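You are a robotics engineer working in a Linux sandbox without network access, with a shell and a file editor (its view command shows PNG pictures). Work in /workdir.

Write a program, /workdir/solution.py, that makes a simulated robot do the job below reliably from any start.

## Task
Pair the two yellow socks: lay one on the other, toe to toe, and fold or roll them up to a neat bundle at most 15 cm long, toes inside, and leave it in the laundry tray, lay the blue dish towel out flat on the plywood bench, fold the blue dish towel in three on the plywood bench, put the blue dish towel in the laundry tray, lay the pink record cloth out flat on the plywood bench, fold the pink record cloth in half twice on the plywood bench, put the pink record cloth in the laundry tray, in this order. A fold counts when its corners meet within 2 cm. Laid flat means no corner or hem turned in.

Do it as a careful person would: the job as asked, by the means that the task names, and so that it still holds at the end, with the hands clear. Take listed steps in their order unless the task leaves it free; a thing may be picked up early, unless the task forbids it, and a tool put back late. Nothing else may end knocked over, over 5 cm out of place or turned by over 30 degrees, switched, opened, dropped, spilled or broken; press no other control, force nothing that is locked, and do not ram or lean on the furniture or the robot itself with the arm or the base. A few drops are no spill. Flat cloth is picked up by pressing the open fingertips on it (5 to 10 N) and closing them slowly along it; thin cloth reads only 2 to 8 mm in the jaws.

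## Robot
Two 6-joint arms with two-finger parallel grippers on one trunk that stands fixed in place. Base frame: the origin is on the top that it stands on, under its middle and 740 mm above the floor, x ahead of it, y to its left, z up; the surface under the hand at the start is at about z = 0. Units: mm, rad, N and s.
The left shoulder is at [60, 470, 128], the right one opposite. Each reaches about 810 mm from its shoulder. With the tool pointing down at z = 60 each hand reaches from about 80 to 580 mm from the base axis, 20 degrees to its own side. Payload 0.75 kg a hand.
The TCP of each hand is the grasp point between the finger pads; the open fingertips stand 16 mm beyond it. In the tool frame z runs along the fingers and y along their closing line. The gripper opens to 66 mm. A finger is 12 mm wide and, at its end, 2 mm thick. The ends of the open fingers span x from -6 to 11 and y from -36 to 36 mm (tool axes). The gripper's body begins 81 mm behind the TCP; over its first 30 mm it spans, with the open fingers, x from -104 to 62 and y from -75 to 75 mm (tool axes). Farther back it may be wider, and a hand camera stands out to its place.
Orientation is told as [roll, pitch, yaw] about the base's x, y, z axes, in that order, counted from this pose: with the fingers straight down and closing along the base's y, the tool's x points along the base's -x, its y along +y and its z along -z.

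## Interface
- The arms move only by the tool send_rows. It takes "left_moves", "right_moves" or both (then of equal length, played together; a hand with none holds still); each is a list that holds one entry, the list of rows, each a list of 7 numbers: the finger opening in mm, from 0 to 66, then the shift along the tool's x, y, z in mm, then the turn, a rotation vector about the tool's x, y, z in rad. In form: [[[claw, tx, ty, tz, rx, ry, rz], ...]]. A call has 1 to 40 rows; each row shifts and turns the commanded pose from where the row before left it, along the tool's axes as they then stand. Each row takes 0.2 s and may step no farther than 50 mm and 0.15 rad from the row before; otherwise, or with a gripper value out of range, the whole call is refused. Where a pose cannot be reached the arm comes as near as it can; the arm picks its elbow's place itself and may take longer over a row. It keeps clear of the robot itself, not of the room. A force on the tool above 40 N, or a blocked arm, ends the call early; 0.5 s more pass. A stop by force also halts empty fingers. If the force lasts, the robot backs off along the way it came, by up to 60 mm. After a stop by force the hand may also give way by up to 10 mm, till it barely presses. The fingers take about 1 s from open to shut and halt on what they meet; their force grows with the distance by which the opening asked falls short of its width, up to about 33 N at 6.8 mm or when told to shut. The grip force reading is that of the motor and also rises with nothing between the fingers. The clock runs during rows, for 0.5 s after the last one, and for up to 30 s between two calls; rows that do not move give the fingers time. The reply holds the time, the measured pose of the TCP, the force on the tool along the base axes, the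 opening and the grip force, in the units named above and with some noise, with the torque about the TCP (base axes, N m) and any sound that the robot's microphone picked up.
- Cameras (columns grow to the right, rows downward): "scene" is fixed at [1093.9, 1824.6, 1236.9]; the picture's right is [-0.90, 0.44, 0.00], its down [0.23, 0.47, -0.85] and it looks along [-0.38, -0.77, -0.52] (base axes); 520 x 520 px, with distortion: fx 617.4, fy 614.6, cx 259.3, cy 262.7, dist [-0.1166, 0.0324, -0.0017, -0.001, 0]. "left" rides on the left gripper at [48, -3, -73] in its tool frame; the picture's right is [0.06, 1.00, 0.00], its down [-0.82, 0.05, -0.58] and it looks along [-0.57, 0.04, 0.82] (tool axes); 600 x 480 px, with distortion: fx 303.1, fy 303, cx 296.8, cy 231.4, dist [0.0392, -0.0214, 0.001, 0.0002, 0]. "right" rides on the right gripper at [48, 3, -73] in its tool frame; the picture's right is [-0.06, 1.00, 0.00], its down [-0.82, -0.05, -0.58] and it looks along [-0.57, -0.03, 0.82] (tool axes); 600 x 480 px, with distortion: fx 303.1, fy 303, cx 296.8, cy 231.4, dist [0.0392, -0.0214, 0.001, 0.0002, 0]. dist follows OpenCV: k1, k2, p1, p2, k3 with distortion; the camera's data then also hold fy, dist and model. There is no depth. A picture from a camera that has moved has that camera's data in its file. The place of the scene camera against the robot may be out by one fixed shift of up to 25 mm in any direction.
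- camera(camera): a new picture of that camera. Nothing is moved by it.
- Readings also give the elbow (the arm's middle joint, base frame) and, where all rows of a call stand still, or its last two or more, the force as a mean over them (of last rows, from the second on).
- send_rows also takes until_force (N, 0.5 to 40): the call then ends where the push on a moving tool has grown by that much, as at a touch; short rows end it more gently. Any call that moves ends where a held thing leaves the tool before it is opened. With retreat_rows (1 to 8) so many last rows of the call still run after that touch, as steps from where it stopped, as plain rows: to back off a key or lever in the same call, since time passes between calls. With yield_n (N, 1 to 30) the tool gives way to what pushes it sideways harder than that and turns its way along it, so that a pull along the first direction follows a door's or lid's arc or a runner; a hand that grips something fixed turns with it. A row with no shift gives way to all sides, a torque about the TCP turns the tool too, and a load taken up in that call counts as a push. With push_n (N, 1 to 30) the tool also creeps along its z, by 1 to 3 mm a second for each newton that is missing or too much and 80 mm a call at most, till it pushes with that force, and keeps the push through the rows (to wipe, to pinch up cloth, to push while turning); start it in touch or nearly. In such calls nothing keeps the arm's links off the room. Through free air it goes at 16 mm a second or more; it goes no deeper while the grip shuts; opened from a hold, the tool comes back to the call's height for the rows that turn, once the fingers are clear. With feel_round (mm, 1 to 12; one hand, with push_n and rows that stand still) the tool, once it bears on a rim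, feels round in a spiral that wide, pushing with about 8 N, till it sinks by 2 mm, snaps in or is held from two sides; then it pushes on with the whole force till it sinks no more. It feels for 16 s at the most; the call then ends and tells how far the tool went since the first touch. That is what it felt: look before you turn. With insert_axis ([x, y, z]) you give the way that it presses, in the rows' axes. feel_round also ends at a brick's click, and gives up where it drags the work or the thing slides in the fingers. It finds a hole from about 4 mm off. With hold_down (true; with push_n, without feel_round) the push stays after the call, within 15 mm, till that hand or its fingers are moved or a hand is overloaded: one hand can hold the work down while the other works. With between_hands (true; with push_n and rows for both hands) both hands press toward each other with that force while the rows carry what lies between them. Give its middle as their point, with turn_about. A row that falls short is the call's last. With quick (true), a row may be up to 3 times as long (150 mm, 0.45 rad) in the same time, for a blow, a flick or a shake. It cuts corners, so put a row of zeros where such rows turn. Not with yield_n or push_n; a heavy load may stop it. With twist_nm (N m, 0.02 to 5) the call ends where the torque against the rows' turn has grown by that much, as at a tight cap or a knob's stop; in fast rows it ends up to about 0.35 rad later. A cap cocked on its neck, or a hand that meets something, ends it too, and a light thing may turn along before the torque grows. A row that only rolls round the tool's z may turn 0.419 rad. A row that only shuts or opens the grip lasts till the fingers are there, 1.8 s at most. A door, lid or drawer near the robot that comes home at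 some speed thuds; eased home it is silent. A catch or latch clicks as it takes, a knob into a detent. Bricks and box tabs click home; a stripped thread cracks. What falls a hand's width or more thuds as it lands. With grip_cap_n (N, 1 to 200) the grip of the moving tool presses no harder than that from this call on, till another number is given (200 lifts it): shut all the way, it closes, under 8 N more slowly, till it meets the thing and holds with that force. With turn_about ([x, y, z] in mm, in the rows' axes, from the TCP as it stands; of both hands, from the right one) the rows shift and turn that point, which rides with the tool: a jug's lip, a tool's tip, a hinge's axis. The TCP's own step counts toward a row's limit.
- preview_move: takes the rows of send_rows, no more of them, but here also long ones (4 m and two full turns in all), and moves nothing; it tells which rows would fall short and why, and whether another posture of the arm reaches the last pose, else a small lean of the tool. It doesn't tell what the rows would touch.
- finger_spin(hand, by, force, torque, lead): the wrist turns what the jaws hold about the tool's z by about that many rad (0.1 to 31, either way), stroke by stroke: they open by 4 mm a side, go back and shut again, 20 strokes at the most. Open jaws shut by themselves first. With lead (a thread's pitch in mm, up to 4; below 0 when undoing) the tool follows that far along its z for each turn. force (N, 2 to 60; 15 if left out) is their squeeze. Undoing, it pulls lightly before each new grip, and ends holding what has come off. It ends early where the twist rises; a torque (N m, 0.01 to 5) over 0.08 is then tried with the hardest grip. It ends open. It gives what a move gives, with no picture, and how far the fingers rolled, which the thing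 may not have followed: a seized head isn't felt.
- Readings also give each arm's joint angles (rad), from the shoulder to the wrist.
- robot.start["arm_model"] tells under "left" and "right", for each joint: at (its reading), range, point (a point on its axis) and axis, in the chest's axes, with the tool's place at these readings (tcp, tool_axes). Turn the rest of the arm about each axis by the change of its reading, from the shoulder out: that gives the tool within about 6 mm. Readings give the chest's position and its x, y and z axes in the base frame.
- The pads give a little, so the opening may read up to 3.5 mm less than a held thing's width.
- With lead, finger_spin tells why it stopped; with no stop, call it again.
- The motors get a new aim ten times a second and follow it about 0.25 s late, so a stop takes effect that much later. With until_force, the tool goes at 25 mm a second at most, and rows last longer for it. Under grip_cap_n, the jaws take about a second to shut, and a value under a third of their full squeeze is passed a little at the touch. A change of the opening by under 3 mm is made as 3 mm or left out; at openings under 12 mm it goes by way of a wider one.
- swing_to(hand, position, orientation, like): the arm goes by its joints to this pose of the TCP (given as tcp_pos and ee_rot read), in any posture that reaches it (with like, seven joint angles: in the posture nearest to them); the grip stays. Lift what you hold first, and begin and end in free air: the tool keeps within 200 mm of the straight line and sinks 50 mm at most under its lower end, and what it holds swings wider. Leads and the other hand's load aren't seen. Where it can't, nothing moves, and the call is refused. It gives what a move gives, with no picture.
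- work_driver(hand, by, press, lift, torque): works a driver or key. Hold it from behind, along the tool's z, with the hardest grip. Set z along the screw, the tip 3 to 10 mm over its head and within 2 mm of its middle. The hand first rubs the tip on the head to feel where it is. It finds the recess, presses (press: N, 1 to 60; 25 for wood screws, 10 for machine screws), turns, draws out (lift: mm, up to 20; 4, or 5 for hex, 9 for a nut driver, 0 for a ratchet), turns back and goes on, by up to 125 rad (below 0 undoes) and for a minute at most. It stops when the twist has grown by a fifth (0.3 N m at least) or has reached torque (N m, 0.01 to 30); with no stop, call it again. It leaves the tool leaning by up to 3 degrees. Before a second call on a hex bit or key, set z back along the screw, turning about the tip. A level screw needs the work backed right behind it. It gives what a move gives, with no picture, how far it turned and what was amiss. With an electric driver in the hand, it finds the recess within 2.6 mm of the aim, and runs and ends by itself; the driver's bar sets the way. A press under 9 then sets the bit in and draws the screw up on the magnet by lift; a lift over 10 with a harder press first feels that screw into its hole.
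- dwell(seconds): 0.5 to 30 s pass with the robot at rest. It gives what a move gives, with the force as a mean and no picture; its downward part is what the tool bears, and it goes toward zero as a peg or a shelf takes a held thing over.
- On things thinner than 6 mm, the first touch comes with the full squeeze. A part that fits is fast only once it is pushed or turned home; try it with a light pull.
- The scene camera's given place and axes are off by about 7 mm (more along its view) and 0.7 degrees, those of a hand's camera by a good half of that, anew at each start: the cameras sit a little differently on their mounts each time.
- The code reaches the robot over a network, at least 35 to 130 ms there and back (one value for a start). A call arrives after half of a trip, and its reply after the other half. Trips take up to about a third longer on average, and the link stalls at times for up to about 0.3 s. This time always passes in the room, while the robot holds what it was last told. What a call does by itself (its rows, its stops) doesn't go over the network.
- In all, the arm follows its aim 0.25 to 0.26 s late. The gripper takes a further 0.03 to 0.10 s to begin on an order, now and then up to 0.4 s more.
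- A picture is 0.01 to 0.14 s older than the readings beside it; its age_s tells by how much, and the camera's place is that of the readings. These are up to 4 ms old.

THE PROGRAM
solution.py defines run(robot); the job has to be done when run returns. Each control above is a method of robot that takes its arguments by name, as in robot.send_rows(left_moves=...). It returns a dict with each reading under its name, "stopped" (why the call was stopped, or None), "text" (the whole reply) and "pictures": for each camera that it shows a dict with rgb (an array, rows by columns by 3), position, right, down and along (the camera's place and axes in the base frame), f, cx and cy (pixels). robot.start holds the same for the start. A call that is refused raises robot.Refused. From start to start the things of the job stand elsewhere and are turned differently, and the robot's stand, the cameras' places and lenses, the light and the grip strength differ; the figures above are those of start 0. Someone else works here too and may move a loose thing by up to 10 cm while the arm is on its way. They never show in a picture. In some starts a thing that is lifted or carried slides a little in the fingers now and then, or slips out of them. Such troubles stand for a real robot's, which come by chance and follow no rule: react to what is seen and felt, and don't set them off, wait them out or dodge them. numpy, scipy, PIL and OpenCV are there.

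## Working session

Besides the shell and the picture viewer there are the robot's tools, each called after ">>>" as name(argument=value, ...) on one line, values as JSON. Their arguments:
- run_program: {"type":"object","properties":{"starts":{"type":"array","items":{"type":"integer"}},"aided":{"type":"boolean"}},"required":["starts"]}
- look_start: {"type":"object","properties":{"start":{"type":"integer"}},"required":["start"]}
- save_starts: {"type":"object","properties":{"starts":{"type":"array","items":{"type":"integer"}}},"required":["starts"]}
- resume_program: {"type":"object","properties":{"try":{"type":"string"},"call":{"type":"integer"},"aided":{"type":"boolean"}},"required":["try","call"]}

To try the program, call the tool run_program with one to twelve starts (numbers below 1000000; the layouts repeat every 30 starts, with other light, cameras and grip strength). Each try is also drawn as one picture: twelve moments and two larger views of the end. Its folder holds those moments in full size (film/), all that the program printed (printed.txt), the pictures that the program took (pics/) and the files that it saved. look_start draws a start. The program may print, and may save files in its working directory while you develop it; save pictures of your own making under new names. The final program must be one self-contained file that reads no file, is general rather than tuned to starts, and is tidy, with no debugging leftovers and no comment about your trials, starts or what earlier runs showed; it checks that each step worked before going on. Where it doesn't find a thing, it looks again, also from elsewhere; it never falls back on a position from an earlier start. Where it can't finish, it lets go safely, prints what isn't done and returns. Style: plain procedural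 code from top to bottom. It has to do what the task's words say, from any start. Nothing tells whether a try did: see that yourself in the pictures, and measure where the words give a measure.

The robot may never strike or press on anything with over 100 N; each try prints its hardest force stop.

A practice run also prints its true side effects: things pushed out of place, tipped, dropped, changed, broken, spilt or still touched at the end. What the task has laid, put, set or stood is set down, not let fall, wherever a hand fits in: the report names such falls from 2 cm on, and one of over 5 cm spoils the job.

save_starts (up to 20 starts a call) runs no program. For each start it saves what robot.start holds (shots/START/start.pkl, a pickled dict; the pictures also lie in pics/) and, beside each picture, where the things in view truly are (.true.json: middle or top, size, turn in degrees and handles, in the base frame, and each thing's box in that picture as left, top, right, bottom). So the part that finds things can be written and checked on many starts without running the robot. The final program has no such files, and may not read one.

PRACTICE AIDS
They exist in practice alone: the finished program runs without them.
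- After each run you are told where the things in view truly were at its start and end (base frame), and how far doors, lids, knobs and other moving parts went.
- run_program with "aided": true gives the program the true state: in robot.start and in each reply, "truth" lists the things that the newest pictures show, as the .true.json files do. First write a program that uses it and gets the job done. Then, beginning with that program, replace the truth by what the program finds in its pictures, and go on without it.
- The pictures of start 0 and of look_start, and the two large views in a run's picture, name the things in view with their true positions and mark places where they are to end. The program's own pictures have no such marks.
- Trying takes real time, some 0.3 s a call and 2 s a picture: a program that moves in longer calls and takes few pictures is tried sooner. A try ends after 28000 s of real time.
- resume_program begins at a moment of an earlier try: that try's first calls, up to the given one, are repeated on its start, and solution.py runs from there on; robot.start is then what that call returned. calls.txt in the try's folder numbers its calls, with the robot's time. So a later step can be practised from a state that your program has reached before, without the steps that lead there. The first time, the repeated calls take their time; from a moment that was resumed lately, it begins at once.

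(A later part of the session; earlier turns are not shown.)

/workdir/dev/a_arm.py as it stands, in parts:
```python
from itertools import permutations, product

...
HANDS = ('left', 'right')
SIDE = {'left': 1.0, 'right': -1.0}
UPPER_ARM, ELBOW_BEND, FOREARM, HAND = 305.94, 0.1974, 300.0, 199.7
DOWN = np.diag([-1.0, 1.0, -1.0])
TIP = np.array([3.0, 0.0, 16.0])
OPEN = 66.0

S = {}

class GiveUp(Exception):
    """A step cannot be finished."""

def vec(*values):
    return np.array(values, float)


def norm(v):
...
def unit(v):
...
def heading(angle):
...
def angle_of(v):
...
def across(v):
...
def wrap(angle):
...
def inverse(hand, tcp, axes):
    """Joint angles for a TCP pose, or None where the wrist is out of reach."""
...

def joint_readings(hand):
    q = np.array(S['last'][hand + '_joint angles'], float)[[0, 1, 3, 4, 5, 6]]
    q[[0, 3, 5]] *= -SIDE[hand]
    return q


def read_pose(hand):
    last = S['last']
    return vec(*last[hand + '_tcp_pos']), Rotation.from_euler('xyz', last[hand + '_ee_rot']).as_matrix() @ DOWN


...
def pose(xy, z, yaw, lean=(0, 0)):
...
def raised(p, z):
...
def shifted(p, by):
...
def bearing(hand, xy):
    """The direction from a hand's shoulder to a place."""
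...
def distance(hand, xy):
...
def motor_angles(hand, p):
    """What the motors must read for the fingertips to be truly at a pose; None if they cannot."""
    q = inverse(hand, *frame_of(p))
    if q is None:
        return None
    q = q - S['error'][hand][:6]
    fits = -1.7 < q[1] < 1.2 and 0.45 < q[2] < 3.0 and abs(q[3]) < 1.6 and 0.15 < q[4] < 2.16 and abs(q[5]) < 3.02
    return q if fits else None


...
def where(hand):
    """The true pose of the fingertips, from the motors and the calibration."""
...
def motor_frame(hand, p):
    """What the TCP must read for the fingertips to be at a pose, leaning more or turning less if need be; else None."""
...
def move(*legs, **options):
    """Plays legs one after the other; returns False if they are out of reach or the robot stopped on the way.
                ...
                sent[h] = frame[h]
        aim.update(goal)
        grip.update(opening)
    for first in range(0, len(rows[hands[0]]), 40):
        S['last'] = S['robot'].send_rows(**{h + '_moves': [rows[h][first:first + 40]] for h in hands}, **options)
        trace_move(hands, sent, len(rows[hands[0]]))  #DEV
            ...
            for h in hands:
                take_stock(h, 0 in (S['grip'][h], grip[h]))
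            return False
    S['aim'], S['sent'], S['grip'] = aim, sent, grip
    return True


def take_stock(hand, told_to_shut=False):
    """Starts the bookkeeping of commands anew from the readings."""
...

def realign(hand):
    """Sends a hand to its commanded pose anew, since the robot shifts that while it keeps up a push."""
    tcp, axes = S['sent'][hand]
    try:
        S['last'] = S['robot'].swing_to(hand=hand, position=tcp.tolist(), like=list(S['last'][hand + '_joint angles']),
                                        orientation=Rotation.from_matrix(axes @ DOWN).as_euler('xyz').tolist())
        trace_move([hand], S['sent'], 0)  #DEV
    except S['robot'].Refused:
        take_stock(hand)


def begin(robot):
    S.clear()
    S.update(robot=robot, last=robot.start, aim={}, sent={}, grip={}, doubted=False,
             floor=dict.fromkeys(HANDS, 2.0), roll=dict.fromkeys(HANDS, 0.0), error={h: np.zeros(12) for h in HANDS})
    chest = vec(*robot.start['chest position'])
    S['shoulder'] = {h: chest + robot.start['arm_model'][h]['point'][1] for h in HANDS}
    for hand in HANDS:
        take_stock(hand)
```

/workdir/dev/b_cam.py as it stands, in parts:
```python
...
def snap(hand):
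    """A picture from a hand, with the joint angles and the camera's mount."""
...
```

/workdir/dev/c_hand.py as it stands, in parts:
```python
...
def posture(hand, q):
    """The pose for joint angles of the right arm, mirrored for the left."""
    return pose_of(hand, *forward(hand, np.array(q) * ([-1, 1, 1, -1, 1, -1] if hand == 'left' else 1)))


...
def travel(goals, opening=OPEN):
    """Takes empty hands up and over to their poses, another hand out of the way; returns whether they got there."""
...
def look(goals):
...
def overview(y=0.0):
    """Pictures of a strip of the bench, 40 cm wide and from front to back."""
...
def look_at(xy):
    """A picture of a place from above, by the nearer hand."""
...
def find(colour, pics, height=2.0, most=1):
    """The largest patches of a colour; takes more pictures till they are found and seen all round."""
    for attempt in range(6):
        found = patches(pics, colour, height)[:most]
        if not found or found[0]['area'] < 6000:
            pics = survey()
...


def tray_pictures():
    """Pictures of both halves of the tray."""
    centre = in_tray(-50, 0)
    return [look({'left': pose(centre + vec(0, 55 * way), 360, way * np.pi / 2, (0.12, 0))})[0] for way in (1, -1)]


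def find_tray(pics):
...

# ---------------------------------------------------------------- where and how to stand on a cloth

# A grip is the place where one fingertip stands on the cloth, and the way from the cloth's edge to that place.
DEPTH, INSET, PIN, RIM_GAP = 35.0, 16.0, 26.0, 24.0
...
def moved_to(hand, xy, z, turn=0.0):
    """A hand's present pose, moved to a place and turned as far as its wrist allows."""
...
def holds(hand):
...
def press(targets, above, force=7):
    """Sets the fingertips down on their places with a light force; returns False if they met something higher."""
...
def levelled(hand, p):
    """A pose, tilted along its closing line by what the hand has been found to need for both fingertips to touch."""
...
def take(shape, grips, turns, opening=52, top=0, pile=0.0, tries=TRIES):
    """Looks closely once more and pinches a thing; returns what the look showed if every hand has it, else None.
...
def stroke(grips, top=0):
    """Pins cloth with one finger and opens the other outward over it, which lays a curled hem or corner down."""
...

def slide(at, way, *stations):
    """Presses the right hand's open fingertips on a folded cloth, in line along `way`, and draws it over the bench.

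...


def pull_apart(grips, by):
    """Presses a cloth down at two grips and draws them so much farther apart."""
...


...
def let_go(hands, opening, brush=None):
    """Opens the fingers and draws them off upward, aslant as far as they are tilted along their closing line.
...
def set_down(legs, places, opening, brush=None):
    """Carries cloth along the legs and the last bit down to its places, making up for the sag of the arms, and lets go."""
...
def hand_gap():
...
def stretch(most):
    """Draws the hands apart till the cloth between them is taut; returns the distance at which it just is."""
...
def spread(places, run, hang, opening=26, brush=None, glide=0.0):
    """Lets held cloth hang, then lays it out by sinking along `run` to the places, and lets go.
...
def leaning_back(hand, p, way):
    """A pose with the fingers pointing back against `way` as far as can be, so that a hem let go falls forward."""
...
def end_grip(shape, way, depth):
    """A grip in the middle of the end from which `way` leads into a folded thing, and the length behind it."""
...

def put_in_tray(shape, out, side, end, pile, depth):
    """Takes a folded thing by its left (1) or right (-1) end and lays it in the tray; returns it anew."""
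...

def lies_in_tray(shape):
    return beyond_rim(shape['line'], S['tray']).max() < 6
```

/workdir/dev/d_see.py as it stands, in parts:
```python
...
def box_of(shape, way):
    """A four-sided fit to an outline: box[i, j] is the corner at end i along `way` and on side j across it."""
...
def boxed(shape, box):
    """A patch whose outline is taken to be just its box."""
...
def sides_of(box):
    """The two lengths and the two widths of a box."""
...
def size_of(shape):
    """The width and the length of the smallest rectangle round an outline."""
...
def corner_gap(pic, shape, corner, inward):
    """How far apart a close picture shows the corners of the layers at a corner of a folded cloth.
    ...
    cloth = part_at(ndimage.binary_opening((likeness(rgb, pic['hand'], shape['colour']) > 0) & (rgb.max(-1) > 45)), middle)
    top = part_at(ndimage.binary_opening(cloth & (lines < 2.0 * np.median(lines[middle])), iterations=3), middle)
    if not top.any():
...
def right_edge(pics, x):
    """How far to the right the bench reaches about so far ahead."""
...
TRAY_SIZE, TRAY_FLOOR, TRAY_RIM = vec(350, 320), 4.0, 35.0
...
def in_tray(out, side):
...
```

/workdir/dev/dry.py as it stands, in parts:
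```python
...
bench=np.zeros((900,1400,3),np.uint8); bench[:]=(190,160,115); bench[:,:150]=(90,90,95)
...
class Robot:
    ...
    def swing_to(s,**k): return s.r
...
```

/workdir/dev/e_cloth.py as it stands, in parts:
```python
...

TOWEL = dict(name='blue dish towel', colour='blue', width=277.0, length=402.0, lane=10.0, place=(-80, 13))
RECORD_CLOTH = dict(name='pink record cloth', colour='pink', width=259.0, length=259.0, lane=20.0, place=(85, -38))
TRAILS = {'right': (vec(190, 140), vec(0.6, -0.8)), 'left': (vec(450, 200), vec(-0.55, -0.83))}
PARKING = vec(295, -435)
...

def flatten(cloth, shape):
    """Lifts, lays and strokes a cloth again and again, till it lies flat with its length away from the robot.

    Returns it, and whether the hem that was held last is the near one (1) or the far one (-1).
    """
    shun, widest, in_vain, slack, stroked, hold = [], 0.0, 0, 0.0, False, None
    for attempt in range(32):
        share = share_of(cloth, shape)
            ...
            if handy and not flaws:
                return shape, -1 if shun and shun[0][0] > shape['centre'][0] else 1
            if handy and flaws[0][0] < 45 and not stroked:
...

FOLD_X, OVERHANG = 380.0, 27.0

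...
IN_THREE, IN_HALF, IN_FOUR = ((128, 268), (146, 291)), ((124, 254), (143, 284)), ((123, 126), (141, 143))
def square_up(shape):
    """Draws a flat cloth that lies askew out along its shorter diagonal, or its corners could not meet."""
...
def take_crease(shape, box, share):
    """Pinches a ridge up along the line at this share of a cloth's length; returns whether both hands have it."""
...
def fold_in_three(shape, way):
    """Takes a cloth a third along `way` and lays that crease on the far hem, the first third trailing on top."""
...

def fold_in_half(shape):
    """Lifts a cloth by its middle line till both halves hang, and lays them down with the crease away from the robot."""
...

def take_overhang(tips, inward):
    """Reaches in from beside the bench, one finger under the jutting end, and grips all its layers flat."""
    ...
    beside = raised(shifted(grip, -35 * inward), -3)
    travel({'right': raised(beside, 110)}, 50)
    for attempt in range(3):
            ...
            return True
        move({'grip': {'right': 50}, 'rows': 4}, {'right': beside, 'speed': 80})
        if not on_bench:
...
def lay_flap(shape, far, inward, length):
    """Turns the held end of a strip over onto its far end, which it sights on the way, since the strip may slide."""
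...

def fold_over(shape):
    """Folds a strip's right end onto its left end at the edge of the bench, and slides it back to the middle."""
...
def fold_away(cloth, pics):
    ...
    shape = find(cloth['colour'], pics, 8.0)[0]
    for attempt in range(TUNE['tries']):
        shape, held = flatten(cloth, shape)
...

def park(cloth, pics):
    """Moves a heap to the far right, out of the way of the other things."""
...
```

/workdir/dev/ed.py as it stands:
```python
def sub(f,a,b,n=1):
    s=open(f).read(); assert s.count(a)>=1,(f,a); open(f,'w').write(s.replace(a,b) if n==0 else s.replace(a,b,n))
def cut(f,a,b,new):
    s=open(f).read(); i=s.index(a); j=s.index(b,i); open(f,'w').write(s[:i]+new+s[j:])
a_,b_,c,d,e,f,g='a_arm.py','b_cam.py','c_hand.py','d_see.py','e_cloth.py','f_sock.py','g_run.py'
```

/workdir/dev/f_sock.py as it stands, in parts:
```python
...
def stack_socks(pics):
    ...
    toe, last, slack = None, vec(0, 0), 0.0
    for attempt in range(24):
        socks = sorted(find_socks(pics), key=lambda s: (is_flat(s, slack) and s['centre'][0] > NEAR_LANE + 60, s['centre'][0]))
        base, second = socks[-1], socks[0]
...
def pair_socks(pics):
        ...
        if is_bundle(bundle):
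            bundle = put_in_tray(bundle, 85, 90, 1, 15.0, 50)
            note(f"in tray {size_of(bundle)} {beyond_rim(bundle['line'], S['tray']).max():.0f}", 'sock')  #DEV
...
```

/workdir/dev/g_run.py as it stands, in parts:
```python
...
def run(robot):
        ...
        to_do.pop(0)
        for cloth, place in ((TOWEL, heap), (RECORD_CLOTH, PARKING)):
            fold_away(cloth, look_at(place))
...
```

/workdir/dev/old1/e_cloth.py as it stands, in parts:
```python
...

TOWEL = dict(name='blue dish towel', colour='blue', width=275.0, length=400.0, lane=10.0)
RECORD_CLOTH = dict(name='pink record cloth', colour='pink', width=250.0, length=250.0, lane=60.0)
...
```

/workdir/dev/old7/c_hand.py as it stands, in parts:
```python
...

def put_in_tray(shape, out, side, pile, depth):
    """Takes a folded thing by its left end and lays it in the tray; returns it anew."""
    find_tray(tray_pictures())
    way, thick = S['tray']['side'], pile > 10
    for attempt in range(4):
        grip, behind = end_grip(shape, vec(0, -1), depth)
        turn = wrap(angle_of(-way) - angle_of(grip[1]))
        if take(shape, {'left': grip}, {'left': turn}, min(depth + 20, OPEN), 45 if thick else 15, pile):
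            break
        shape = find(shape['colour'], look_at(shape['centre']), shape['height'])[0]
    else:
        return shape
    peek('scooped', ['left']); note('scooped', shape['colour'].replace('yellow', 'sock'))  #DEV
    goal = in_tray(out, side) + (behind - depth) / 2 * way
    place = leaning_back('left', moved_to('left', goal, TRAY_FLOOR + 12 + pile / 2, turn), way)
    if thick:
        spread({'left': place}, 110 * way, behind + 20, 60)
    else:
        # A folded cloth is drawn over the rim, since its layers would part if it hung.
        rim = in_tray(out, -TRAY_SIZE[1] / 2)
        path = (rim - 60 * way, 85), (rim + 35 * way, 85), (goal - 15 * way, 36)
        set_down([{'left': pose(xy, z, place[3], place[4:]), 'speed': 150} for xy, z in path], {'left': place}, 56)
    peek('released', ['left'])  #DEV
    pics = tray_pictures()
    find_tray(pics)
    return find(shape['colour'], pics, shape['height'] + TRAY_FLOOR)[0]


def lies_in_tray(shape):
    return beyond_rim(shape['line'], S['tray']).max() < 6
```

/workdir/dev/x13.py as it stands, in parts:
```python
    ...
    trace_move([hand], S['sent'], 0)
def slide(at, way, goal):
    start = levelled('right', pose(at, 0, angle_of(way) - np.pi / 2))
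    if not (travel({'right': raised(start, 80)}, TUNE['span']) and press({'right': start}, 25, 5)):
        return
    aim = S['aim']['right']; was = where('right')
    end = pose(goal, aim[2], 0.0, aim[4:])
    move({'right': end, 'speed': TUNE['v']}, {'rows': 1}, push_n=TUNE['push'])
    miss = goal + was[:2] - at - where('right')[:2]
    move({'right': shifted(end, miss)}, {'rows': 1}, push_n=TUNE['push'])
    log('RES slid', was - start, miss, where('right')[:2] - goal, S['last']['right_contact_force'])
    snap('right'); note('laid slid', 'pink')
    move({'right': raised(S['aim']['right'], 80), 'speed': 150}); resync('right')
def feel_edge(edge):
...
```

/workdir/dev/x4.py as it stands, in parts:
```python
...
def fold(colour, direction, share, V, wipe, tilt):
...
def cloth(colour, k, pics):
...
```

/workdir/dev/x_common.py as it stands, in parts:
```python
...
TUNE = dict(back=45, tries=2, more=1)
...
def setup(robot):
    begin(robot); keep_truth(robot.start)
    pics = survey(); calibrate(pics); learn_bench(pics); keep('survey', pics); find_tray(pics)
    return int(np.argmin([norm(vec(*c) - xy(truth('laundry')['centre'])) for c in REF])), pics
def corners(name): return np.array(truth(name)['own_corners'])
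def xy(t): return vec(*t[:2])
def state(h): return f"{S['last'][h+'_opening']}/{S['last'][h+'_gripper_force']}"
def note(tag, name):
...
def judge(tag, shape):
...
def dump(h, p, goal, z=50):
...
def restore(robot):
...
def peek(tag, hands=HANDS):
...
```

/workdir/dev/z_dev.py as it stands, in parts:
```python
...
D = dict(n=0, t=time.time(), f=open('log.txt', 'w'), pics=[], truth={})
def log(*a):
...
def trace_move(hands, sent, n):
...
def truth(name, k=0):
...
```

View /workdir/pics/w.png

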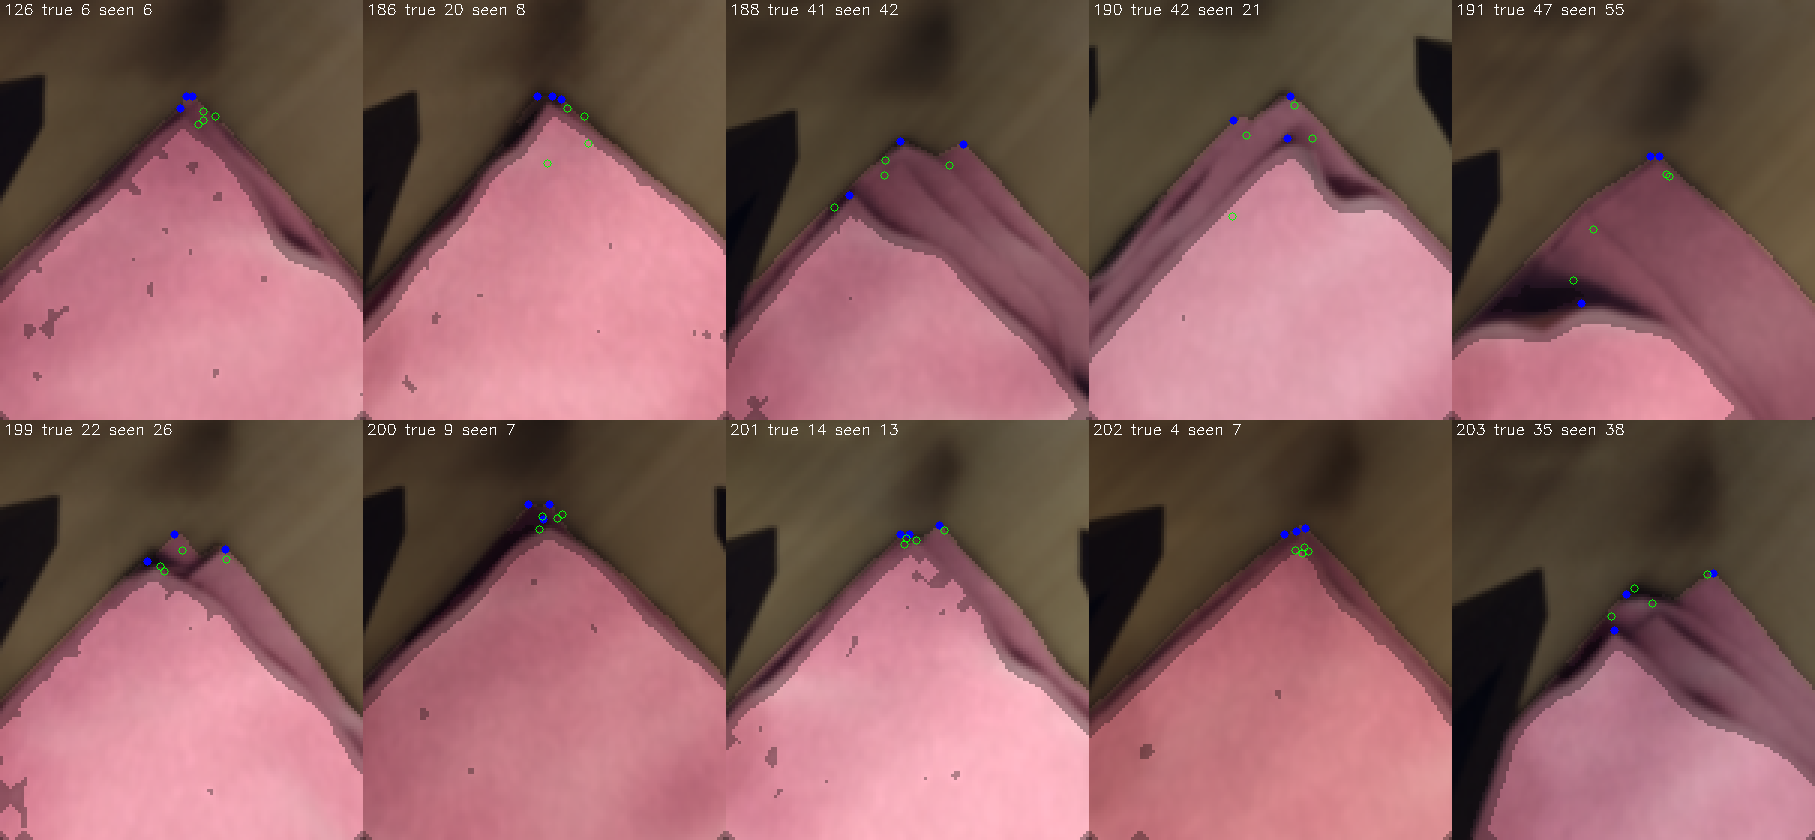

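View /workdir/pics/v.png

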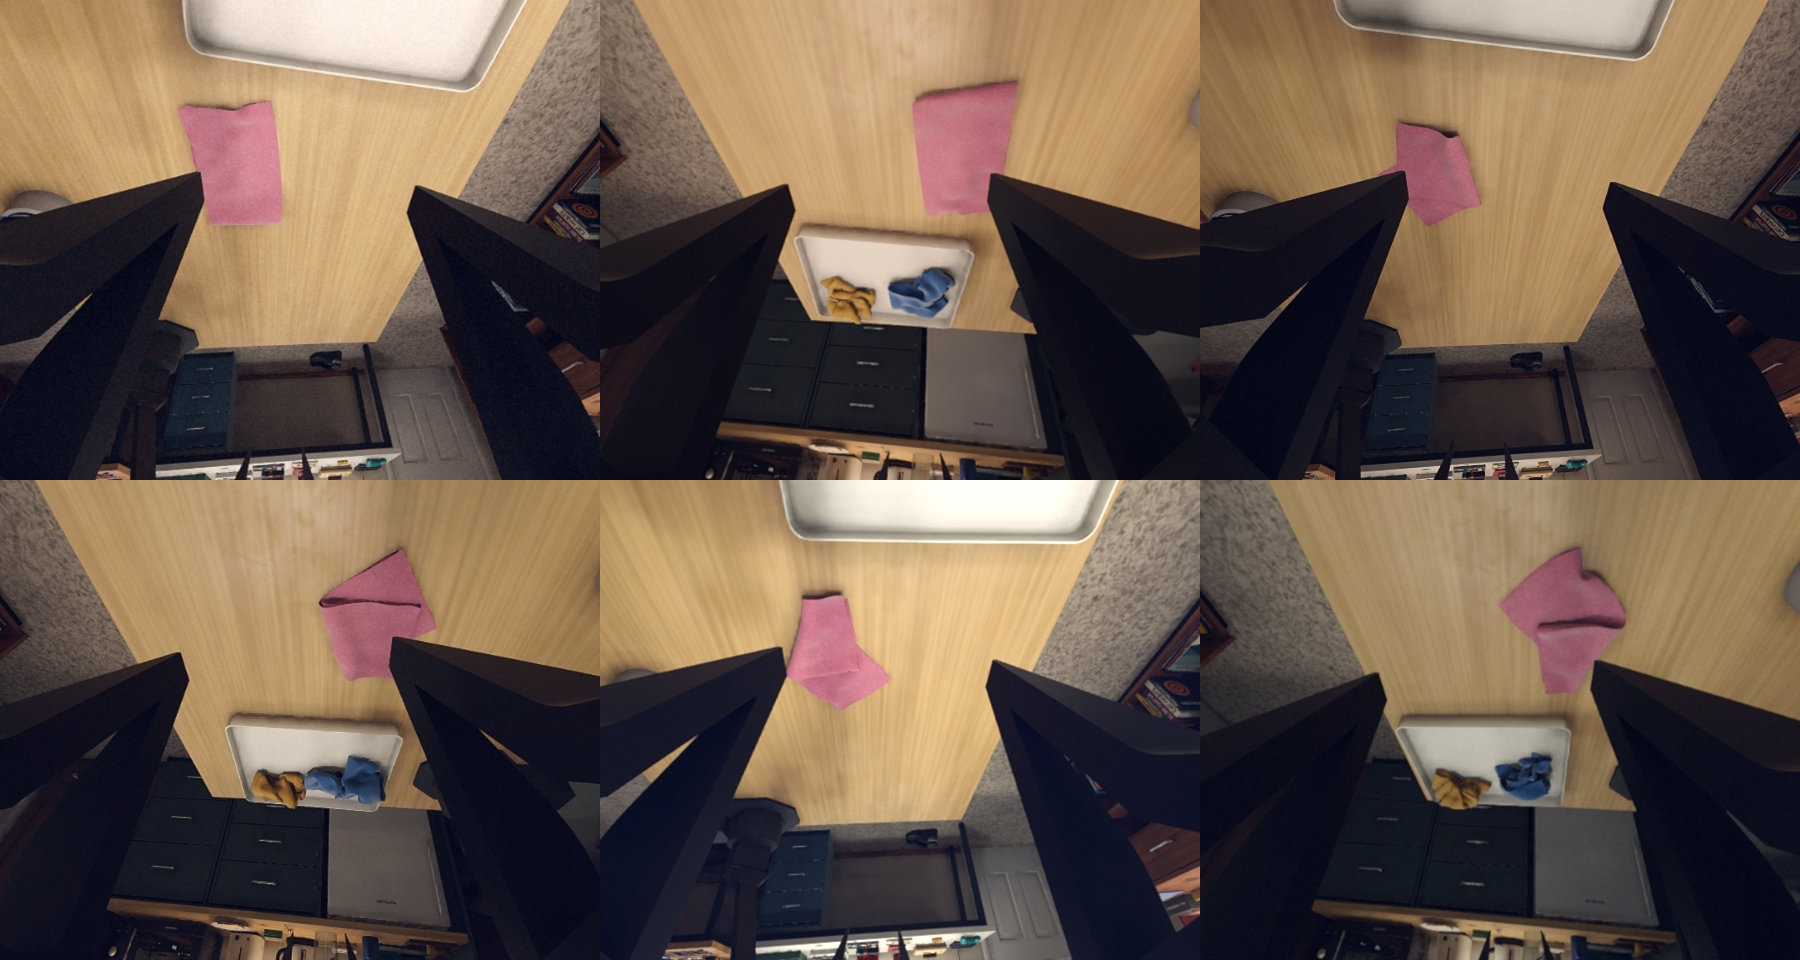

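```bash
cd /workdir/dev; python3 - <<'E'
from ed import *
sub(d,'lines < 2.0 * np.median','lines < 2.1 * np.median')
# arm: margin from the stretched elbow, and a way out of it
sub(a_,'0.45 < q[2] < 3.0','0.55 < q[2] < 3.0')
sub(a_,'''                take_stock(h, 0 in (S['grip'][h], grip[h]))
            return False''','''                take_stock(h, 0 in (S['grip'][h], grip[h]))
                if joint_readings(h)[2] < ELBOW_BEND + 0.05:
                    bend_elbow(h)
            return False''')
cut(a_,'def realign(hand):','def begin(robot):','''def realign(hand):
    """Sends a hand to its commanded pose anew and by its joints, since the robot shifts that while it keeps up a push."""
    tcp, axes = S['sent'][hand]
    q = inverse(hand, tcp, axes)
    like = np.insert((joint_readings(hand) if q is None else q) * mirror(hand), 2, 0.0)
    try:
        S['last'] = S['robot'].swing_to(hand=hand, position=tcp.tolist(), like=like.tolist(),
                                        orientation=Rotation.from_matrix(axes @ DOWN).as_euler('xyz').tolist())
        trace_move([hand], S['sent'], 0)  #DEV
    except S['robot'].Refused:
        take_stock(hand, S['grip'][hand] == 0)


def bend_elbow(hand):
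    """Frees an arm whose elbow has snapped through at full stretch."""
    p = S['aim'][hand]
    p = raised(shifted(p, -60 * heading(bearing(hand, p))), max(p[2], 100))
    log('RES elbow', hand)  #DEV
    if motor_frame(hand, p):
        S['aim'][hand], S['sent'][hand] = p, motor_frame(hand, p)
        realign(hand)


''')
cut(a_,'def joint_readings(hand):','def read_pose(hand):','''def mirror(hand):
    return vec(-SIDE[hand], 1, 1, -SIDE[hand], 1, -SIDE[hand])


def joint_readings(hand):
    return np.delete(S['last'][hand + '_joint angles'], 2) * mirror(hand)


''')
sub(c,"np.array(q) * ([-1, 1, 1, -1, 1, -1] if hand == 'left' else 1)","q * mirror(hand)")
sub(c,'''    """Pictures of both halves of the tray."""
    centre = in_tray(-50, 0)
''','''    """Pictures of both halves of the tray."""
    centre = in_tray(-50, 0)
    if centre[1] < 250:
        return overview(centre[1])
''')
sub(c,'''# ---------------------------------------------------------------- where and how to stand on a cloth
''','''def move_tray(centre, out):
    """Takes the tray by its left wall and slides it to a place; returns whether it is seen to be there."""
    def wall(centre, out):
        return pose(centre + (TRAY_SIZE[1] / 2 - 2) * across(out), TRAY_RIM - 17 + S['floor']['left'], angle_of(out))

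    def is_there():
        return norm(S['tray']['centre'] - centre) < 25 and S['tray']['out'] @ out > 0.98
    for attempt in range(4):
        if is_there():
            break
        grip, goal = wall(S['tray']['centre'], S['tray']['out']), wall(centre, out)
        if travel({'left': raised(grip, 70)}, 40) and move({'left': grip, 'speed': 80}, {'rows': 1}):
            grip[2] = goal[2] = 2 * grip[2] - where('left')[2]
            move({'left': grip, 'grip': {'left': 0}, 'rows': 5}, {'rows': 2})
            log('RES wall', state('left'), where('left') - grip)  #DEV
            if holds('left'):
                move({'left': goal, 'speed': 120}, {'rows': 2})
                S['tray'] = dict(S['tray'], centre=S['tray']['centre'] + (where('left') - grip)[:2])
        let_go(['left'], 30)
        find_tray(tray_pictures())
    return is_there()


# ---------------------------------------------------------------- where and how to stand on a cloth
''')
cut(c,'def put_in_tray(','def lies_in_tray(','''def put_in_tray(shape, out, side, pile, depth):
    """Takes a folded thing by its left end and lays it in the tray; returns it anew."""
    find_tray(tray_pictures())
    way, thick = S['tray']['side'], pile > 10
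    for attempt in range(4):
        grip, behind = end_grip(shape, vec(0, -1), depth)
        turn = wrap(angle_of(-way) - angle_of(grip[1]))
        if take(shape, {'left': grip}, {'left': turn}, min(depth + 20, OPEN), 45 if thick else 20, pile):
            break
        shape = find(shape['colour'], look_at(shape['centre']), shape['height'])[0]
    else:
        return shape
    peek('scooped', ['left']); note('scooped', shape['colour'].replace('yellow', 'sock'))  #DEV
    goal = in_tray(out, side) + (behind - depth) / 2 * way
    place = leaning_back('left', moved_to('left', goal, TRAY_FLOOR + 12 + pile / 2, turn), way)
    if thick:
        spread({'left': place}, 110 * way, behind + 20, 60)
    else:
        # A cloth is drawn over the rim, since its layers would part if it hung.
        rim = in_tray(out, -TRAY_SIZE[1] / 2)
        path = (rim - 60 * way, 85), (rim + 35 * way, 85), (goal - 15 * way, 36)
        set_down([{'left': pose(xy, z, place[3], place[4:]), 'speed': 150} for xy, z in path], {'left': place}, 44)
    peek('released', ['left'])  #DEV
    pics = tray_pictures()
    find_tray(pics)
    return find(shape['colour'], pics, shape['height'] + TRAY_FLOOR)[0]


''')
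sub(f,"put_in_tray(bundle, 85, 90, 1, 15.0, 50)","put_in_tray(bundle, 85, 92, 15.0, 50)")
sub(f,"range(TUNE['tries'])","range(6)")
sub(f,"    for attempt in range(24):\n","    for attempt in attempts(24):\n")
sub(a_,'''def vec(*values):''','''def attempts(count):
    """Counts tries at a step, for as long as there is time."""
    return takewhile(lambda attempt: S['last']['time_s'] < TIME_LIMIT, range(count))


def vec(*values):''')
sub(a_,"permutations, product","permutations, product, takewhile")
sub(a_,"OPEN = 66.0\n","OPEN = 66.0\nTIME_LIMIT = 1700.0\n")
sub(f,"    for attempt in range(6):\n        pair, toe","    for attempt in attempts(6):\n        pair, toe")
# cloth
sub(e,", lane=10.0, place=(-80, 13))",", lane=10.0)")
sub(e,", lane=20.0, place=(85, -38))",", lane=20.0)")
sub(e,"def flatten(cloth, shape):","def flatten(cloth, shape, shun):")
sub(e,"shun, widest, in_vain, slack, stroked, hold = [], 0.0, 0, 0.0, False, None\n    for attempt in range(32):","widest, in_vain, slack, stroked, hold = 0.0, 0, 0.0, False, None\n    for attempt in attempts(40):")
sub(e,"FOLD_X, OVERHANG = 380.0, 27.0","FOLD_X, OVERHANG, FLAT_DEPTH = 380.0, 29.0, 25.0\nTRAY_AT_HAND = vec(335, 50)")
cut(e,'def fold_in_half(shape):','def take_overhang(','''def fold_in_half(shape, way):
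    """Lifts a cloth by its middle line till both halves hang, and lays them down along `way`, the crease leading."""
    box, goal = box_of(shape, way), vec(FOLD_X, -30) + 58 * way
    if take_crease(shape, box, 0.5):
        gap, turn = hand_gap(), wrap(angle_of(way) - angle_of((box[1] - box[0]).sum(0)))
        places = {h: pose(goal + vec(0, SIDE[h] * gap / 2), 8, p[3] + turn, p[4:]) for h, p in S['aim'].items()}
        if spread({h: leaning_back(h, p, way) for h, p in places.items()}, 150 * way, 115, 30, glide=105):
            snap('left'); note('laid', shape['colour'])  #DEV
            stroke({h: (p[:2] - PIN * way, -way) for h, p in places.items()})
    return find(shape['colour'], overview(shape['centre'][1]), 6.0)[0]


def look_at_edge():
    """Pictures of the right edge of the bench; notes where that is."""
    pics = look_at(vec(FOLD_X, -430))
    S['edge'] = right_edge(pics, FOLD_X)
    return pics


def overhang(shape, length, way, aside):
    """Slides a folded cloth till the end from which `way` leads into it juts out over the right edge of the bench.

    Returns it anew, and a grip on that end, so far `aside` from its middle and away from the robot.
    """
    reach = min(92, 0.57 * length)
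    for attempt in range(6):
        box = box_of(shape, way)
        inward = unit((box[1] - box[0]).sum(0))
        end = box[1].mean(0) - length * inward
        juts = S['edge'] - end[1]
        note(f"overhang {juts:.0f} {inward}", shape['colour'])  #DEV
        if attempt == 5 or -4 < juts - OVERHANG < 9 and inward[1] > 0.993:
            return shape, (end - aside * across(inward) + min(FLAT_DEPTH, juts - 5) * inward, inward)
        beyond = np.clip(0.6 * (juts - OVERHANG), -3, 6)
        slide(end + reach * inward, inward, vec(FOLD_X, S['edge'] - OVERHANG + reach + beyond))
        shape, way = find(shape['colour'], look_at_edge(), shape['height'])[0], vec(0, 1)


''')
sub(e,"    travel({'right': raised(beside, 110)}, 50)","    travel({'right': raised(beside, 110)}, 56)")
sub(e,"move({'grip': {'right': 50}, 'rows': 4}","move({'grip': {'right': 56}, 'rows': 4}")
cut(e,'def fold_over(shape):','def park(cloth, pics):','''def fold_over(shape, way):
    """Folds a strip's right end onto its left end at the edge of the bench; its crease lies toward `way`."""
    length = sides_of(box_of(shape, vec(0, 1)))[0].mean()
    look_at_edge()
    for attempt in range(3):
        shape, (tips, inward) = overhang(shape, length, vec(0, 1), -11 * way[0])
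        box = box_of(shape, inward)
        far = tips + (box[1].mean(0) - tips) @ inward * inward
        note(f"fold {box.reshape(4, 2).round(0).tolist()} here {S['edge']} {length:.0f}", shape['colour'])  #DEV
        if take_overhang(tips, inward):
            lay_flap(boxed(shape, box), far, inward, length)
        shape = find(shape['colour'], look_at_edge(), 7.0)[0]
        if size_of(shape)[1] < 240 or size_of(shape)[0] > 150:
            break
    return shape


def lift_into_tray(shape, way):
    """Takes a square pack by the side from which `way` leads into it and lays it in the tray; returns it anew.

    Only the right hand gets a finger under the pack, at the edge of the bench, so the tray is brought within its reach.
    """
    shape, grip = overhang(shape, sides_of(box_of(shape, way))[0].mean(), way, -8 * way[0])
    find_tray(tray_pictures())
    try:
        if not move_tray(TRAY_AT_HAND, vec(1, 0)):
            raise GiveUp('the laundry tray does not come within reach')
        for attempt in range(3):
            shape, grip = overhang(find(shape['colour'], look_at_edge(), 7.0)[0], size_of(shape).mean(), vec(0, 1), -8 * way[0])
            if take_overhang(*grip):
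                side = S['tray']['side']
                place = pose(in_tray(88, -100), TRAY_FLOOR + 14, angle_of(side) - np.pi / 2, 0.7 * side)
                peek('lifted', ['right']); note('scooped', 'pink')  #DEV
                spread({'right': place}, -140 * side, 112, 24)
                break
        find_tray(tray_pictures())
    finally:
        back = move_tray(S['home']['centre'], S['home']['out'])
    if not back:
        raise GiveUp('the laundry tray does not go back to its place')
    return find(shape['colour'], tray_pictures(), 11.0)[0]


def corner_toward(shape, way):
    """The corner of a folded cloth that lies farthest along `way`, and the direction that halves it."""
    box = box_of(shape, vec(1, 0))
    i, j = np.unravel_index((box @ way).argmax(), (2, 2))
    return box[i, j], unit(unit(box[1 - i, j] - box[i, j]) + unit(box[i, 1 - j] - box[i, j]))


def is_folded(shape, limits, ways, gap):
    """Whether a folded cloth has the square outline of its size, and its corners toward the `ways` meet within the gap."""
    size, slack = size_of(shape), max(gap - 20, 0) / 2
    judge(f"size {size} fill {shape['area'] / size.prod():.2f}", shape)  #DEV
    if not ((limits[0] < size + slack).all() and (size - slack < limits[1]).all() and shape['area'] > 0.9 * size.prod()):
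        return False
    for way in ways:
        at, inward = corner_toward(shape, way)
        hand = min(HANDS, key=lambda h: distance(h, at))
        out = bearing(hand, at)
        pic = look({hand: pose(at - 25 * inward, 55 + shape['height'], out + wrap(angle_of(inward) - out))})[0]
        note(f"gap {corner_gap(pic, shape, at, inward):.0f} {way}", shape['colour']); log('RES gapat', *at, *inward, shape['height'])  #DEV
        if corner_gap(pic, shape, at, inward) > gap:
            return False
    return True


def fold_towel(shape, way, gap):
    """Folds the towel in three and puts it in the tray; returns it anew, and whether all went well."""
    corners = [vec(x, y) for x in (-1, 1) for y in (1, -1)]
    shape = fold_in_three(shape, -way)
    if not is_folded(shape, IN_THREE, corners, gap + 4):
        return shape, False
    shape = put_in_tray(shape, -80, 13, 3.5, 42)
    return shape, lies_in_tray(shape) and is_folded(shape, IN_THREE, corners, gap + 4)


def fold_record_cloth(shape, way, gap):
    """Folds the record cloth in half twice and puts it in the tray; returns it anew, and whether all went well."""
    left = vec(0, 1)
    shape = fold_in_half(shape, way)
    if not is_folded(shape, IN_HALF, (left - way, -left - way), gap):
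        return shape, False
    shape = fold_over(shape, way)
    if not is_folded(shape, IN_FOUR, [left - way], gap):
        return shape, False
    shape = lift_into_tray(shape, way)
    return shape, lies_in_tray(shape) and is_folded(shape, IN_FOUR, [-left - way], gap + 1)


def fold_away(cloth, fold, pics):
    """Lays a cloth out flat, folds it and puts it in the tray; begins anew where a step comes out badly."""
    shape, shun = find(cloth['colour'], pics, 8.0)[0], []
    for attempt in attempts(12):
        shape, way = flatten(cloth, shape, shun)
        shape, done = fold(square_up(shape), way, 19 + attempt)
        if done:
            return
        shun = [at + 50 * inward for at, inward in (corner_toward(shape, way + vec(0, y)) for y in (1, -1))]
    raise GiveUp('the %s does not stay folded' % cloth['name'])


''')
sub(e,"Returns it, and whether the hem that was held last is the near one (1) or the far one (-1).","Returns it, and the way from the hem that was held last to the other one.")
sub(e,"return shape, -1 if shun and shun[0][0] > shape['centre'][0] else 1","return shape, vec(-1 if shun and shun[0][0] > shape['centre'][0] else 1, 0)")
cut(c,'def slide(at, way, *stations):','def pull_apart(','''def slide(at, way, goal):
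    """Presses the right hand's open fingertips on a folded cloth and draws it to a place, turning `way` to the left."""
    start = levelled('right', pose(at, 0, wrap(angle_of(way) - np.pi / 2)))
    if travel({'right': raised(start, 80)}, 58) and press({'right': start}, 28, 5):
        aim = S['aim']['right']
        stations = [at] * (abs(start[3]) > 0.8) + [goal]
        move(*[{'right': levelled('right', pose(xy + aim[:2] - at, aim[2], 0.0)), 'speed': 130} for xy in stations], {'rows': 1}, push_n=6)
    move({'right': raised(S['aim']['right'], 80), 'speed': 150})
    realign('right')


''')
sub(g,'''        find_tray(pics)
''','''        find_tray(pics)
        S['home'] = S['tray']
''')
cut(g,"        for cloth, place in","    except","""        fold_away(TOWEL, fold_towel, look_at(heap))
        to_do.pop(0)
        fold_away(RECORD_CLOTH, fold_record_cloth, look_at(PARKING))
""")
sub('x_common.py',"find_tray(pics)\n","find_tray(pics); S['home'] = S['tray']\n")
E
cat dry.py | head -80; cat x7.py
```

```text
"""dry run against a kinematic stand-in with a still, painted bench, to catch crashes"""
import sys,pickle,json,os,numpy as np,runpy,cv2
from scipy.spatial.transform import Rotation as Rot
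s=sys.argv[1]; st=pickle.load(open(f'/workdir/shots/{s}/start.pkl','rb'))
st['truth']=json.load(open(f'/workdir/shots/{s}/pics/000_scene.true.json'))['things']
os.makedirs('/tmp/dry',exist_ok=True); os.chdir('/tmp/dry')
g=runpy.run_path('/workdir/solution.py'); G=g['run'].__globals__
R0=np.diag([-1.,1,-1])
bench=np.zeros((900,1400,3),np.uint8); bench[:]=(190,160,115); bench[:,:150]=(90,90,95)
def paint(pts,c): cv2.fillPoly(bench,[np.int32([(y+700,x) for x,y in pts])],c)
paint([(280,280),(630,280),(630,600),(280,600)],(225,225,225))
for a in sys.argv[2:]:
    if a=='blue': paint([(160,-130),(560,-130),(560,145),(160,145)],(60,100,160)); paint([(250,-200),(330,-200),(330,-380),(250,-380)],(175,95,115))
    if a=='pink': paint([(190,-65),(440,-65),(440,185),(190,185)],(175,95,115))
    if a=='half': paint([(212,-95),(342,-95),(342,165),(212,165)],(175,95,115))
    if a=='edge': paint([(335,-590),(465,-590),(465,-330),(335,-330)],(175,95,115))
    if a=='heap': paint([(520,-180),(620,-240),(600,-400),(550,-447),(500,-330)],(60,100,160)); paint([(250,-200),(330,-170),(350,-380),(250,-380)],(175,95,115))
    if a=='sock':
        paint([(250,-200),(330,-200),(330,-380),(250,-380)],(175,95,115))
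        cv2.polylines(bench,[np.int32([(y+700,x) for x,y in [(420,-165),(330,-51),(400,120)]])],False,(200,160,50),75)
        cv2.polylines(bench,[np.int32([(y+700,x) for x,y in [(170,-30),(180,230)]])],False,(200,160,50),65)
def frames(r,h): return np.array(r[h+'_tcp_pos'],float),Rot.from_euler('xyz',r[h+'_ee_rot']).as_matrix()@R0
class Robot:
    Refused=RuntimeError
    def __init__(s): s.start=st; s.r=dict(st,text='')
    def send_rows(s,**k):
        r=dict(s.r)
        for h in ('left','right'):
            for row in k.get(h+'_moves',[[]])[0]:
                m=3 if k.get('quick') else 1
                assert np.linalg.norm(row[1:4])<=50*m and np.linalg.norm(row[4:])<=0.15*m and 0<=row[0]<=66,row
                p,R=frames(r,h); p=p+R@row[1:4]; R=R@Rot.from_rotvec(row[4:]).as_matrix()
                r[h+'_tcp_pos']=p; r[h+'_ee_rot']=Rot.from_matrix(R@R0).as_euler('xyz'); q=G['inverse'](h,p,R); q[[0,3,5]]*=-G['SIDE'][h]
                r[h+'_joint angles']=np.insert(q,2,0); r[h+'_opening']=max(row[0],2); r[h+'_contact_force']=[0,0,10]; r[h+'_gripper_force']=20*(row[0]==0)
        r['time_s']=round(r['time_s']+0.55+0.2*len(k.get('left_moves',k.get('right_moves'))[0]),1); s.r=r; return r
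    def swing_to(s,**k): return s.r
    def camera(s,camera):
        if camera=='scene': return st
        c=dict(st['pictures'][camera]); p0,R_0=frames(st,camera); p,R=frames(s.r,camera); M=R@R_0.T
        c['position']=p+M@(np.array(c['position'])-p0)
        for k in ('right','down','along'): c[k]=M@c[k]
        u,v=np.meshgrid(np.arange(600.),np.arange(480.)); d=((u-c['cx'])/c['f'])[...,None]*c['right']+((v-c['cy'])/c['f'])[...,None]*c['down']+c['along']
        P=c['position']+d*(c['position'][2]/np.maximum(-d[...,2:],1e-3)); c['dist']=[0]*5
        c['rgb']=cv2.remap(bench,np.float32(P[...,1]+700),np.float32(P[...,0]),1)
        return dict(pictures={camera:c},truth=st['truth'])
def cal(p):
    f=np.full((480,600),255,np.uint8)
    for o in G['FINGER_OUTLINES']: cv2.fillPoly(f,[np.array(o)],0)
    G['S']['free']=dict(left=f,right=f)
G['calibrate']=cal; G['keep']=lambda*a:0
def lw(p): G['S']['wood']={h:np.log(np.array([192,117])/162) for h in ('left','right')}
G['learn_bench']=lambda p:(lw(p),G['S'].update(bench=np.ones((410,650),bool)))
g['run'](Robot())
def main(robot):
    s, pics = setup(robot); log('RES', s)
    import sys
    if 'pink' in sys.argv:
        sh = find('pink', overview())[0]; fold_in_half(sh); sh['doubled'] = True; sh['area'] *= 0.5; lay(RECORD_CLOTH, sh, *best_hold(RECORD_CLOTH, sh, 0, []))
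        close_up(sh); trials(dict(sh, line=sh['line']), 'N'); trials(sh, 'FL')
    if 'edge' in sys.argv:
        sh = find('pink', look_at(vec(400, -440)))[0]; fold_over(sh); has_size(sh, IN_FOUR)
```

```bash
cd /workdir/dev; python3 - <<'E'
from ed import *
cut(e,"    shape, grip = overhang(shape, sides_of(box_of(shape, way))","def corner_toward(",'''    length, aside = sides_of(box_of(shape, way))[0].mean(), -8 * way[0]
    find_tray(tray_pictures())
    home = S.setdefault('home', S['tray'])
    try:
        move_tray(TRAY_AT_HAND, vec(1, 0))
        for way in (way, vec(0, 1), vec(0, 1)):
            if take_overhang(*overhang(find(shape['colour'], look_at_edge(), 7.0)[0], length, way, aside)[1]):
                side = S['tray']['side']
                place = pose(in_tray(88, -100), TRAY_FLOOR + 14, angle_of(side) - np.pi / 2, 0.7 * side)
                peek('lifted', ['right']); note('scooped', 'pink')  #DEV
                spread({'right': place}, -140 * side, 112, 24)
                break
    finally:
        move_tray(home['centre'], home['out'])
    return find(shape['colour'], tray_pictures(), 11.0)[0]


''')
cut(c,'def move_tray(centre, out):','# ---------------------------------------------------------------- where and how','''def move_tray(centre, out):
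    """Takes the tray by its left wall and slides it till it is seen at a place, with its axis along `out`."""
    def wall(centre, out):
        return pose(centre + (TRAY_SIZE[1] / 2 - 2) * across(out), TRAY_RIM - 17 + S['floor']['left'], angle_of(out))
    for attempt in range(5):
        if norm(S['tray']['centre'] - centre) < 25 and S['tray']['out'] @ out > 0.98:
            return
        grip, goal = wall(S['tray']['centre'], S['tray']['out']), wall(centre, out)
        if travel({'left': raised(grip, 70)}, 40) and move({'left': grip, 'speed': 80}, {'rows': 1}):
            grip[2] = goal[2] = 2 * grip[2] - where('left')[2]
            move({'left': grip, 'grip': {'left': 0}, 'rows': 5}, {'rows': 2})
            log('RES wall', state('left'), where('left') - grip)  #DEV
            if holds('left'):
                move({'left': goal, 'speed': 120}, {'rows': 2})
                S['tray'] = dict(S['tray'], centre=S['tray']['centre'] + (where('left') - grip)[:2])
        let_go(['left'], 30)
        find_tray(tray_pictures())
    raise GiveUp('the laundry tray does not go where it should')


''')
sub(g,"        S['home'] = S['tray']\n","")
sub('x_common.py',"find_tray(pics); S['home'] = S['tray']\n","find_tray(pics)\n")
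E
cat > x17.py <<'E'
def main(robot):
    key, pics = restore(robot); D['cap'] = S['last']['time_s'] + 170
    t = xy(truth('blue')['centre'])
    if t[1] < -150: dump('right', t, vec(300, 40)); overview(); dump('left', xy(truth('blue')['centre']), in_tray(-85, 30))
    shape, way, left = find('pink', overview(), 6.0)[0], vec(1, 0), vec(0, 1)
    is_folded(shape, IN_HALF, (left - way, -left - way), 60)
    shape = fold_over(shape, way); is_folded(shape, IN_FOUR, [left - way], 60)
    shape = lift_into_tray(shape, way); log('RES done', lies_in_tray(shape), is_folded(shape, IN_FOUR, [-left - way], 60))
E
cat > x7.py <<'E'
def main(robot):
    s, pics = setup(robot); log('RES', s)
    import sys
    if 'pink' in sys.argv:
        sh = find('pink', overview())[0]
        for w in (1, -1): fold_in_half(sh, vec(w, 0))
        is_folded(sh, ((0, 0), (500, 500)), [vec(x, y) for x in (-1, 1) for y in (1, -1)], np.inf); bend_elbow('right')
    if 'blue' in sys.argv:
        sh = find('blue', overview())[0]; fold_towel(sh, vec(1, 0), 1000)
    if 'edge' in sys.argv:
        sh = find('pink', look_at(vec(400, -440)))[0]; fold_over(sh, vec(-1, 0))
        def ft(p): pass
        globals()['find_tray'] = ft; f0 = find
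        S['tray'] = dict(S['tray'], out=vec(1, 0), side=vec(0, 1))
        lift_into_tray(sh, vec(-1, 0))
E
python3 build.py x7; for a in pink blue edge; do python3 dry.py 0 $a; grep -E "RES|Error|File" /tmp/dry/log.txt | cut -c1-150 | grep -v "pinch\|down" | tail -22; echo; done
```

```text
RES tray (array([454., 432.]), np.float64(0.0)) 0.54 [488.0, 440.0, 18.0] 85.0
RES 0
RES fold [[190.0, -66.0], [190.0, 184.0], [440.0, -66.0], [440.0, 185.0]] here {'left': array([2., 2.]), 'right': array([ 0., -2.])} view 0 t 25.0 [[4
RES laid view 0 t 31.0 [[416, -369, 1], [390, -295, 1], [405, -178, 1], [388, -298, 36]] open 0.28 top 55.0 size None
RES fold [[440.0, 185.0], [440.0, -66.0], [190.0, 184.0], [190.0, -66.0]] here {'left': array([0., 2.]), 'right': array([ 0., -2.])} view 0 t 51.9 [[4
RES laid view 0 t 58.0 [[416, -369, 1], [390, -295, 1], [405, -178, 1], [388, -298, 36]] open 0.28 top 55.0 size None
RES size [250.   251.99] fill 1.01 sides [[250.0, 250.0], [250.0, 251.0]] off [[-24, -303], [-50, -229], [-35, -112], [-52, -232]] view 0 t 67.0 [[416
RES gap 3 [-1.  1.] view 0 t 68.3 [[416, -369, 1], [390, -295, 1], [405, -178, 1], [388, -298, 36]] open 0.28 top 55.0 size None
RES gapat 189.99999458632635 183.6625315958287 0.709644408756472 -0.7045600128458552 2.0
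RES gap 3 [-1. -1.] view 0 t 70.2 [[416, -369, 1], [390, -295, 1], [405, -178, 1], [388, -298, 36]] open 0.28 top 55.0 size None
RES gapat 190.00000549942038 -65.99995818887123 0.7071067056707007 0.7071068557023864 2.0
RES gap 3 [1. 1.] view 0 t 72.3 [[416, -369, 1], [390, -295, 1], [405, -178, 1], [388, -298, 36]] open 0.28 top 55.0 size None
RES gapat 440.0000054280649 185.4601610133627 -0.7045600438689731 -0.7096443779627895 2.0
RES gap 3 [ 1. -1.] view 0 t 74.4 [[416, -369, 1], [390, -295, 1], [405, -178, 1], [388, -298, 36]] open 0.28 top 55.0 size None
RES gapat 439.99999443639587 -65.99991607250759 -0.7071068247937636 0.7071067365793285 2.0
RES elbow right
RES end wall 22:00:21

RES tray (array([454., 432.]), np.float64(0.0)) 0.54 [488.0, 440.0, 18.0] 85.0
RES 0
RES fold [[558.0, 143.0], [558.0, -130.0], [162.0, 147.0], [162.0, -130.0]] here {'left': array([0., 2.]), 'right': array([ 2., -2.])} view 0 t 26.3 [
RES laid view 0 t 31.0 [[550, -447, 1], [510, -336, 1], [518, -180, 1], [544, -315, 45]] open 0.21 top 71.0 size None
RES size [278. 392.] fill 1.01 sides [[392.0, 392.0], [278.0, 278.0]] off [[-6, -315], [-46, -204], [-38, -48], [-12, -183]] view 0 t 40.0 [[550, -447
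RES gap 3 [-1.  1.] view 0 t 41.5 [[550, -447, 1], [510, -336, 1], [518, -180, 1], [544, -315, 45]] open 0.21 top 71.0 size None
RES gapat 163.9999939210158 146.00000000752277 0.7071067961282592 -0.7071067652448353 6.0
RES gap 4 [-1. -1.] view 0 t 43.4 [[550, -447, 1], [510, -336, 1], [518, -180, 1], [544, -315, 45]] open 0.21 top 71.0 size None
RES gapat 164.00000607278173 -131.99999992458996 0.7071067653715025 0.7071067960015921 6.0
RES gap 3 [1. 1.] view 0 t 45.3 [[550, -447, 1], [510, -336, 1], [518, -180, 1], [544, -315, 45]] open 0.21 top 71.0 size None
RES gapat 556.0000060800204 145.99999999314522 -0.7071067961541939 -0.7071067652189005 6.0
RES gap 2 [ 1. -1.] view 0 t 47.4 [[550, -447, 1], [510, -336, 1], [518, -180, 1], [544, -315, 45]] open 0.21 top 71.0 size None
RES gapat 555.9999939282545 -132.0000000785887 -0.707106765093713 0.7071067962793817 6.0
RES tray (array([438., 450.]), np.float64(0.0)) 0.48 [488.0, 440.0, 18.0] 85.0
RES scooped view 0 t 59.4 [[550, -447, 1], [510, -336, 1], [518, -180, 1], [544, -315, 45]] open 0.21 top 71.0 size None
RES tray (array([462., 450.]), np.float64(0.0)) 0.48 [488.0, 440.0, 18.0] 85.0
RES end wall 22:00:28

crashed, see log
RES tray (array([454., 432.]), np.float64(0.0)) 0.54 [488.0, 440.0, 18.0] 85.0
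RES 0
RES overhang 39 [0. 1.] view 0 t 11.8 [[416, -369, 1], [390, -295, 1], [405, -178, 1], [388, -298, 36]] open 0.28 top 55.0 size None
  File "/workdir/solution.py", line 1921, in run
  File "/workdir/solution.py", line 1967, in main
  File "/workdir/solution.py", line 1535, in fold_over
  File "/workdir/solution.py", line 1487, in overhang
  File "/workdir/solution.py", line 1010, in slide
TypeError: can't multiply sequence by non-int of type 'numpy.bool'
RES crashed TypeError: can't multiply sequence by non-int of type 'numpy.bool'
RES end wall 22:00:31
```

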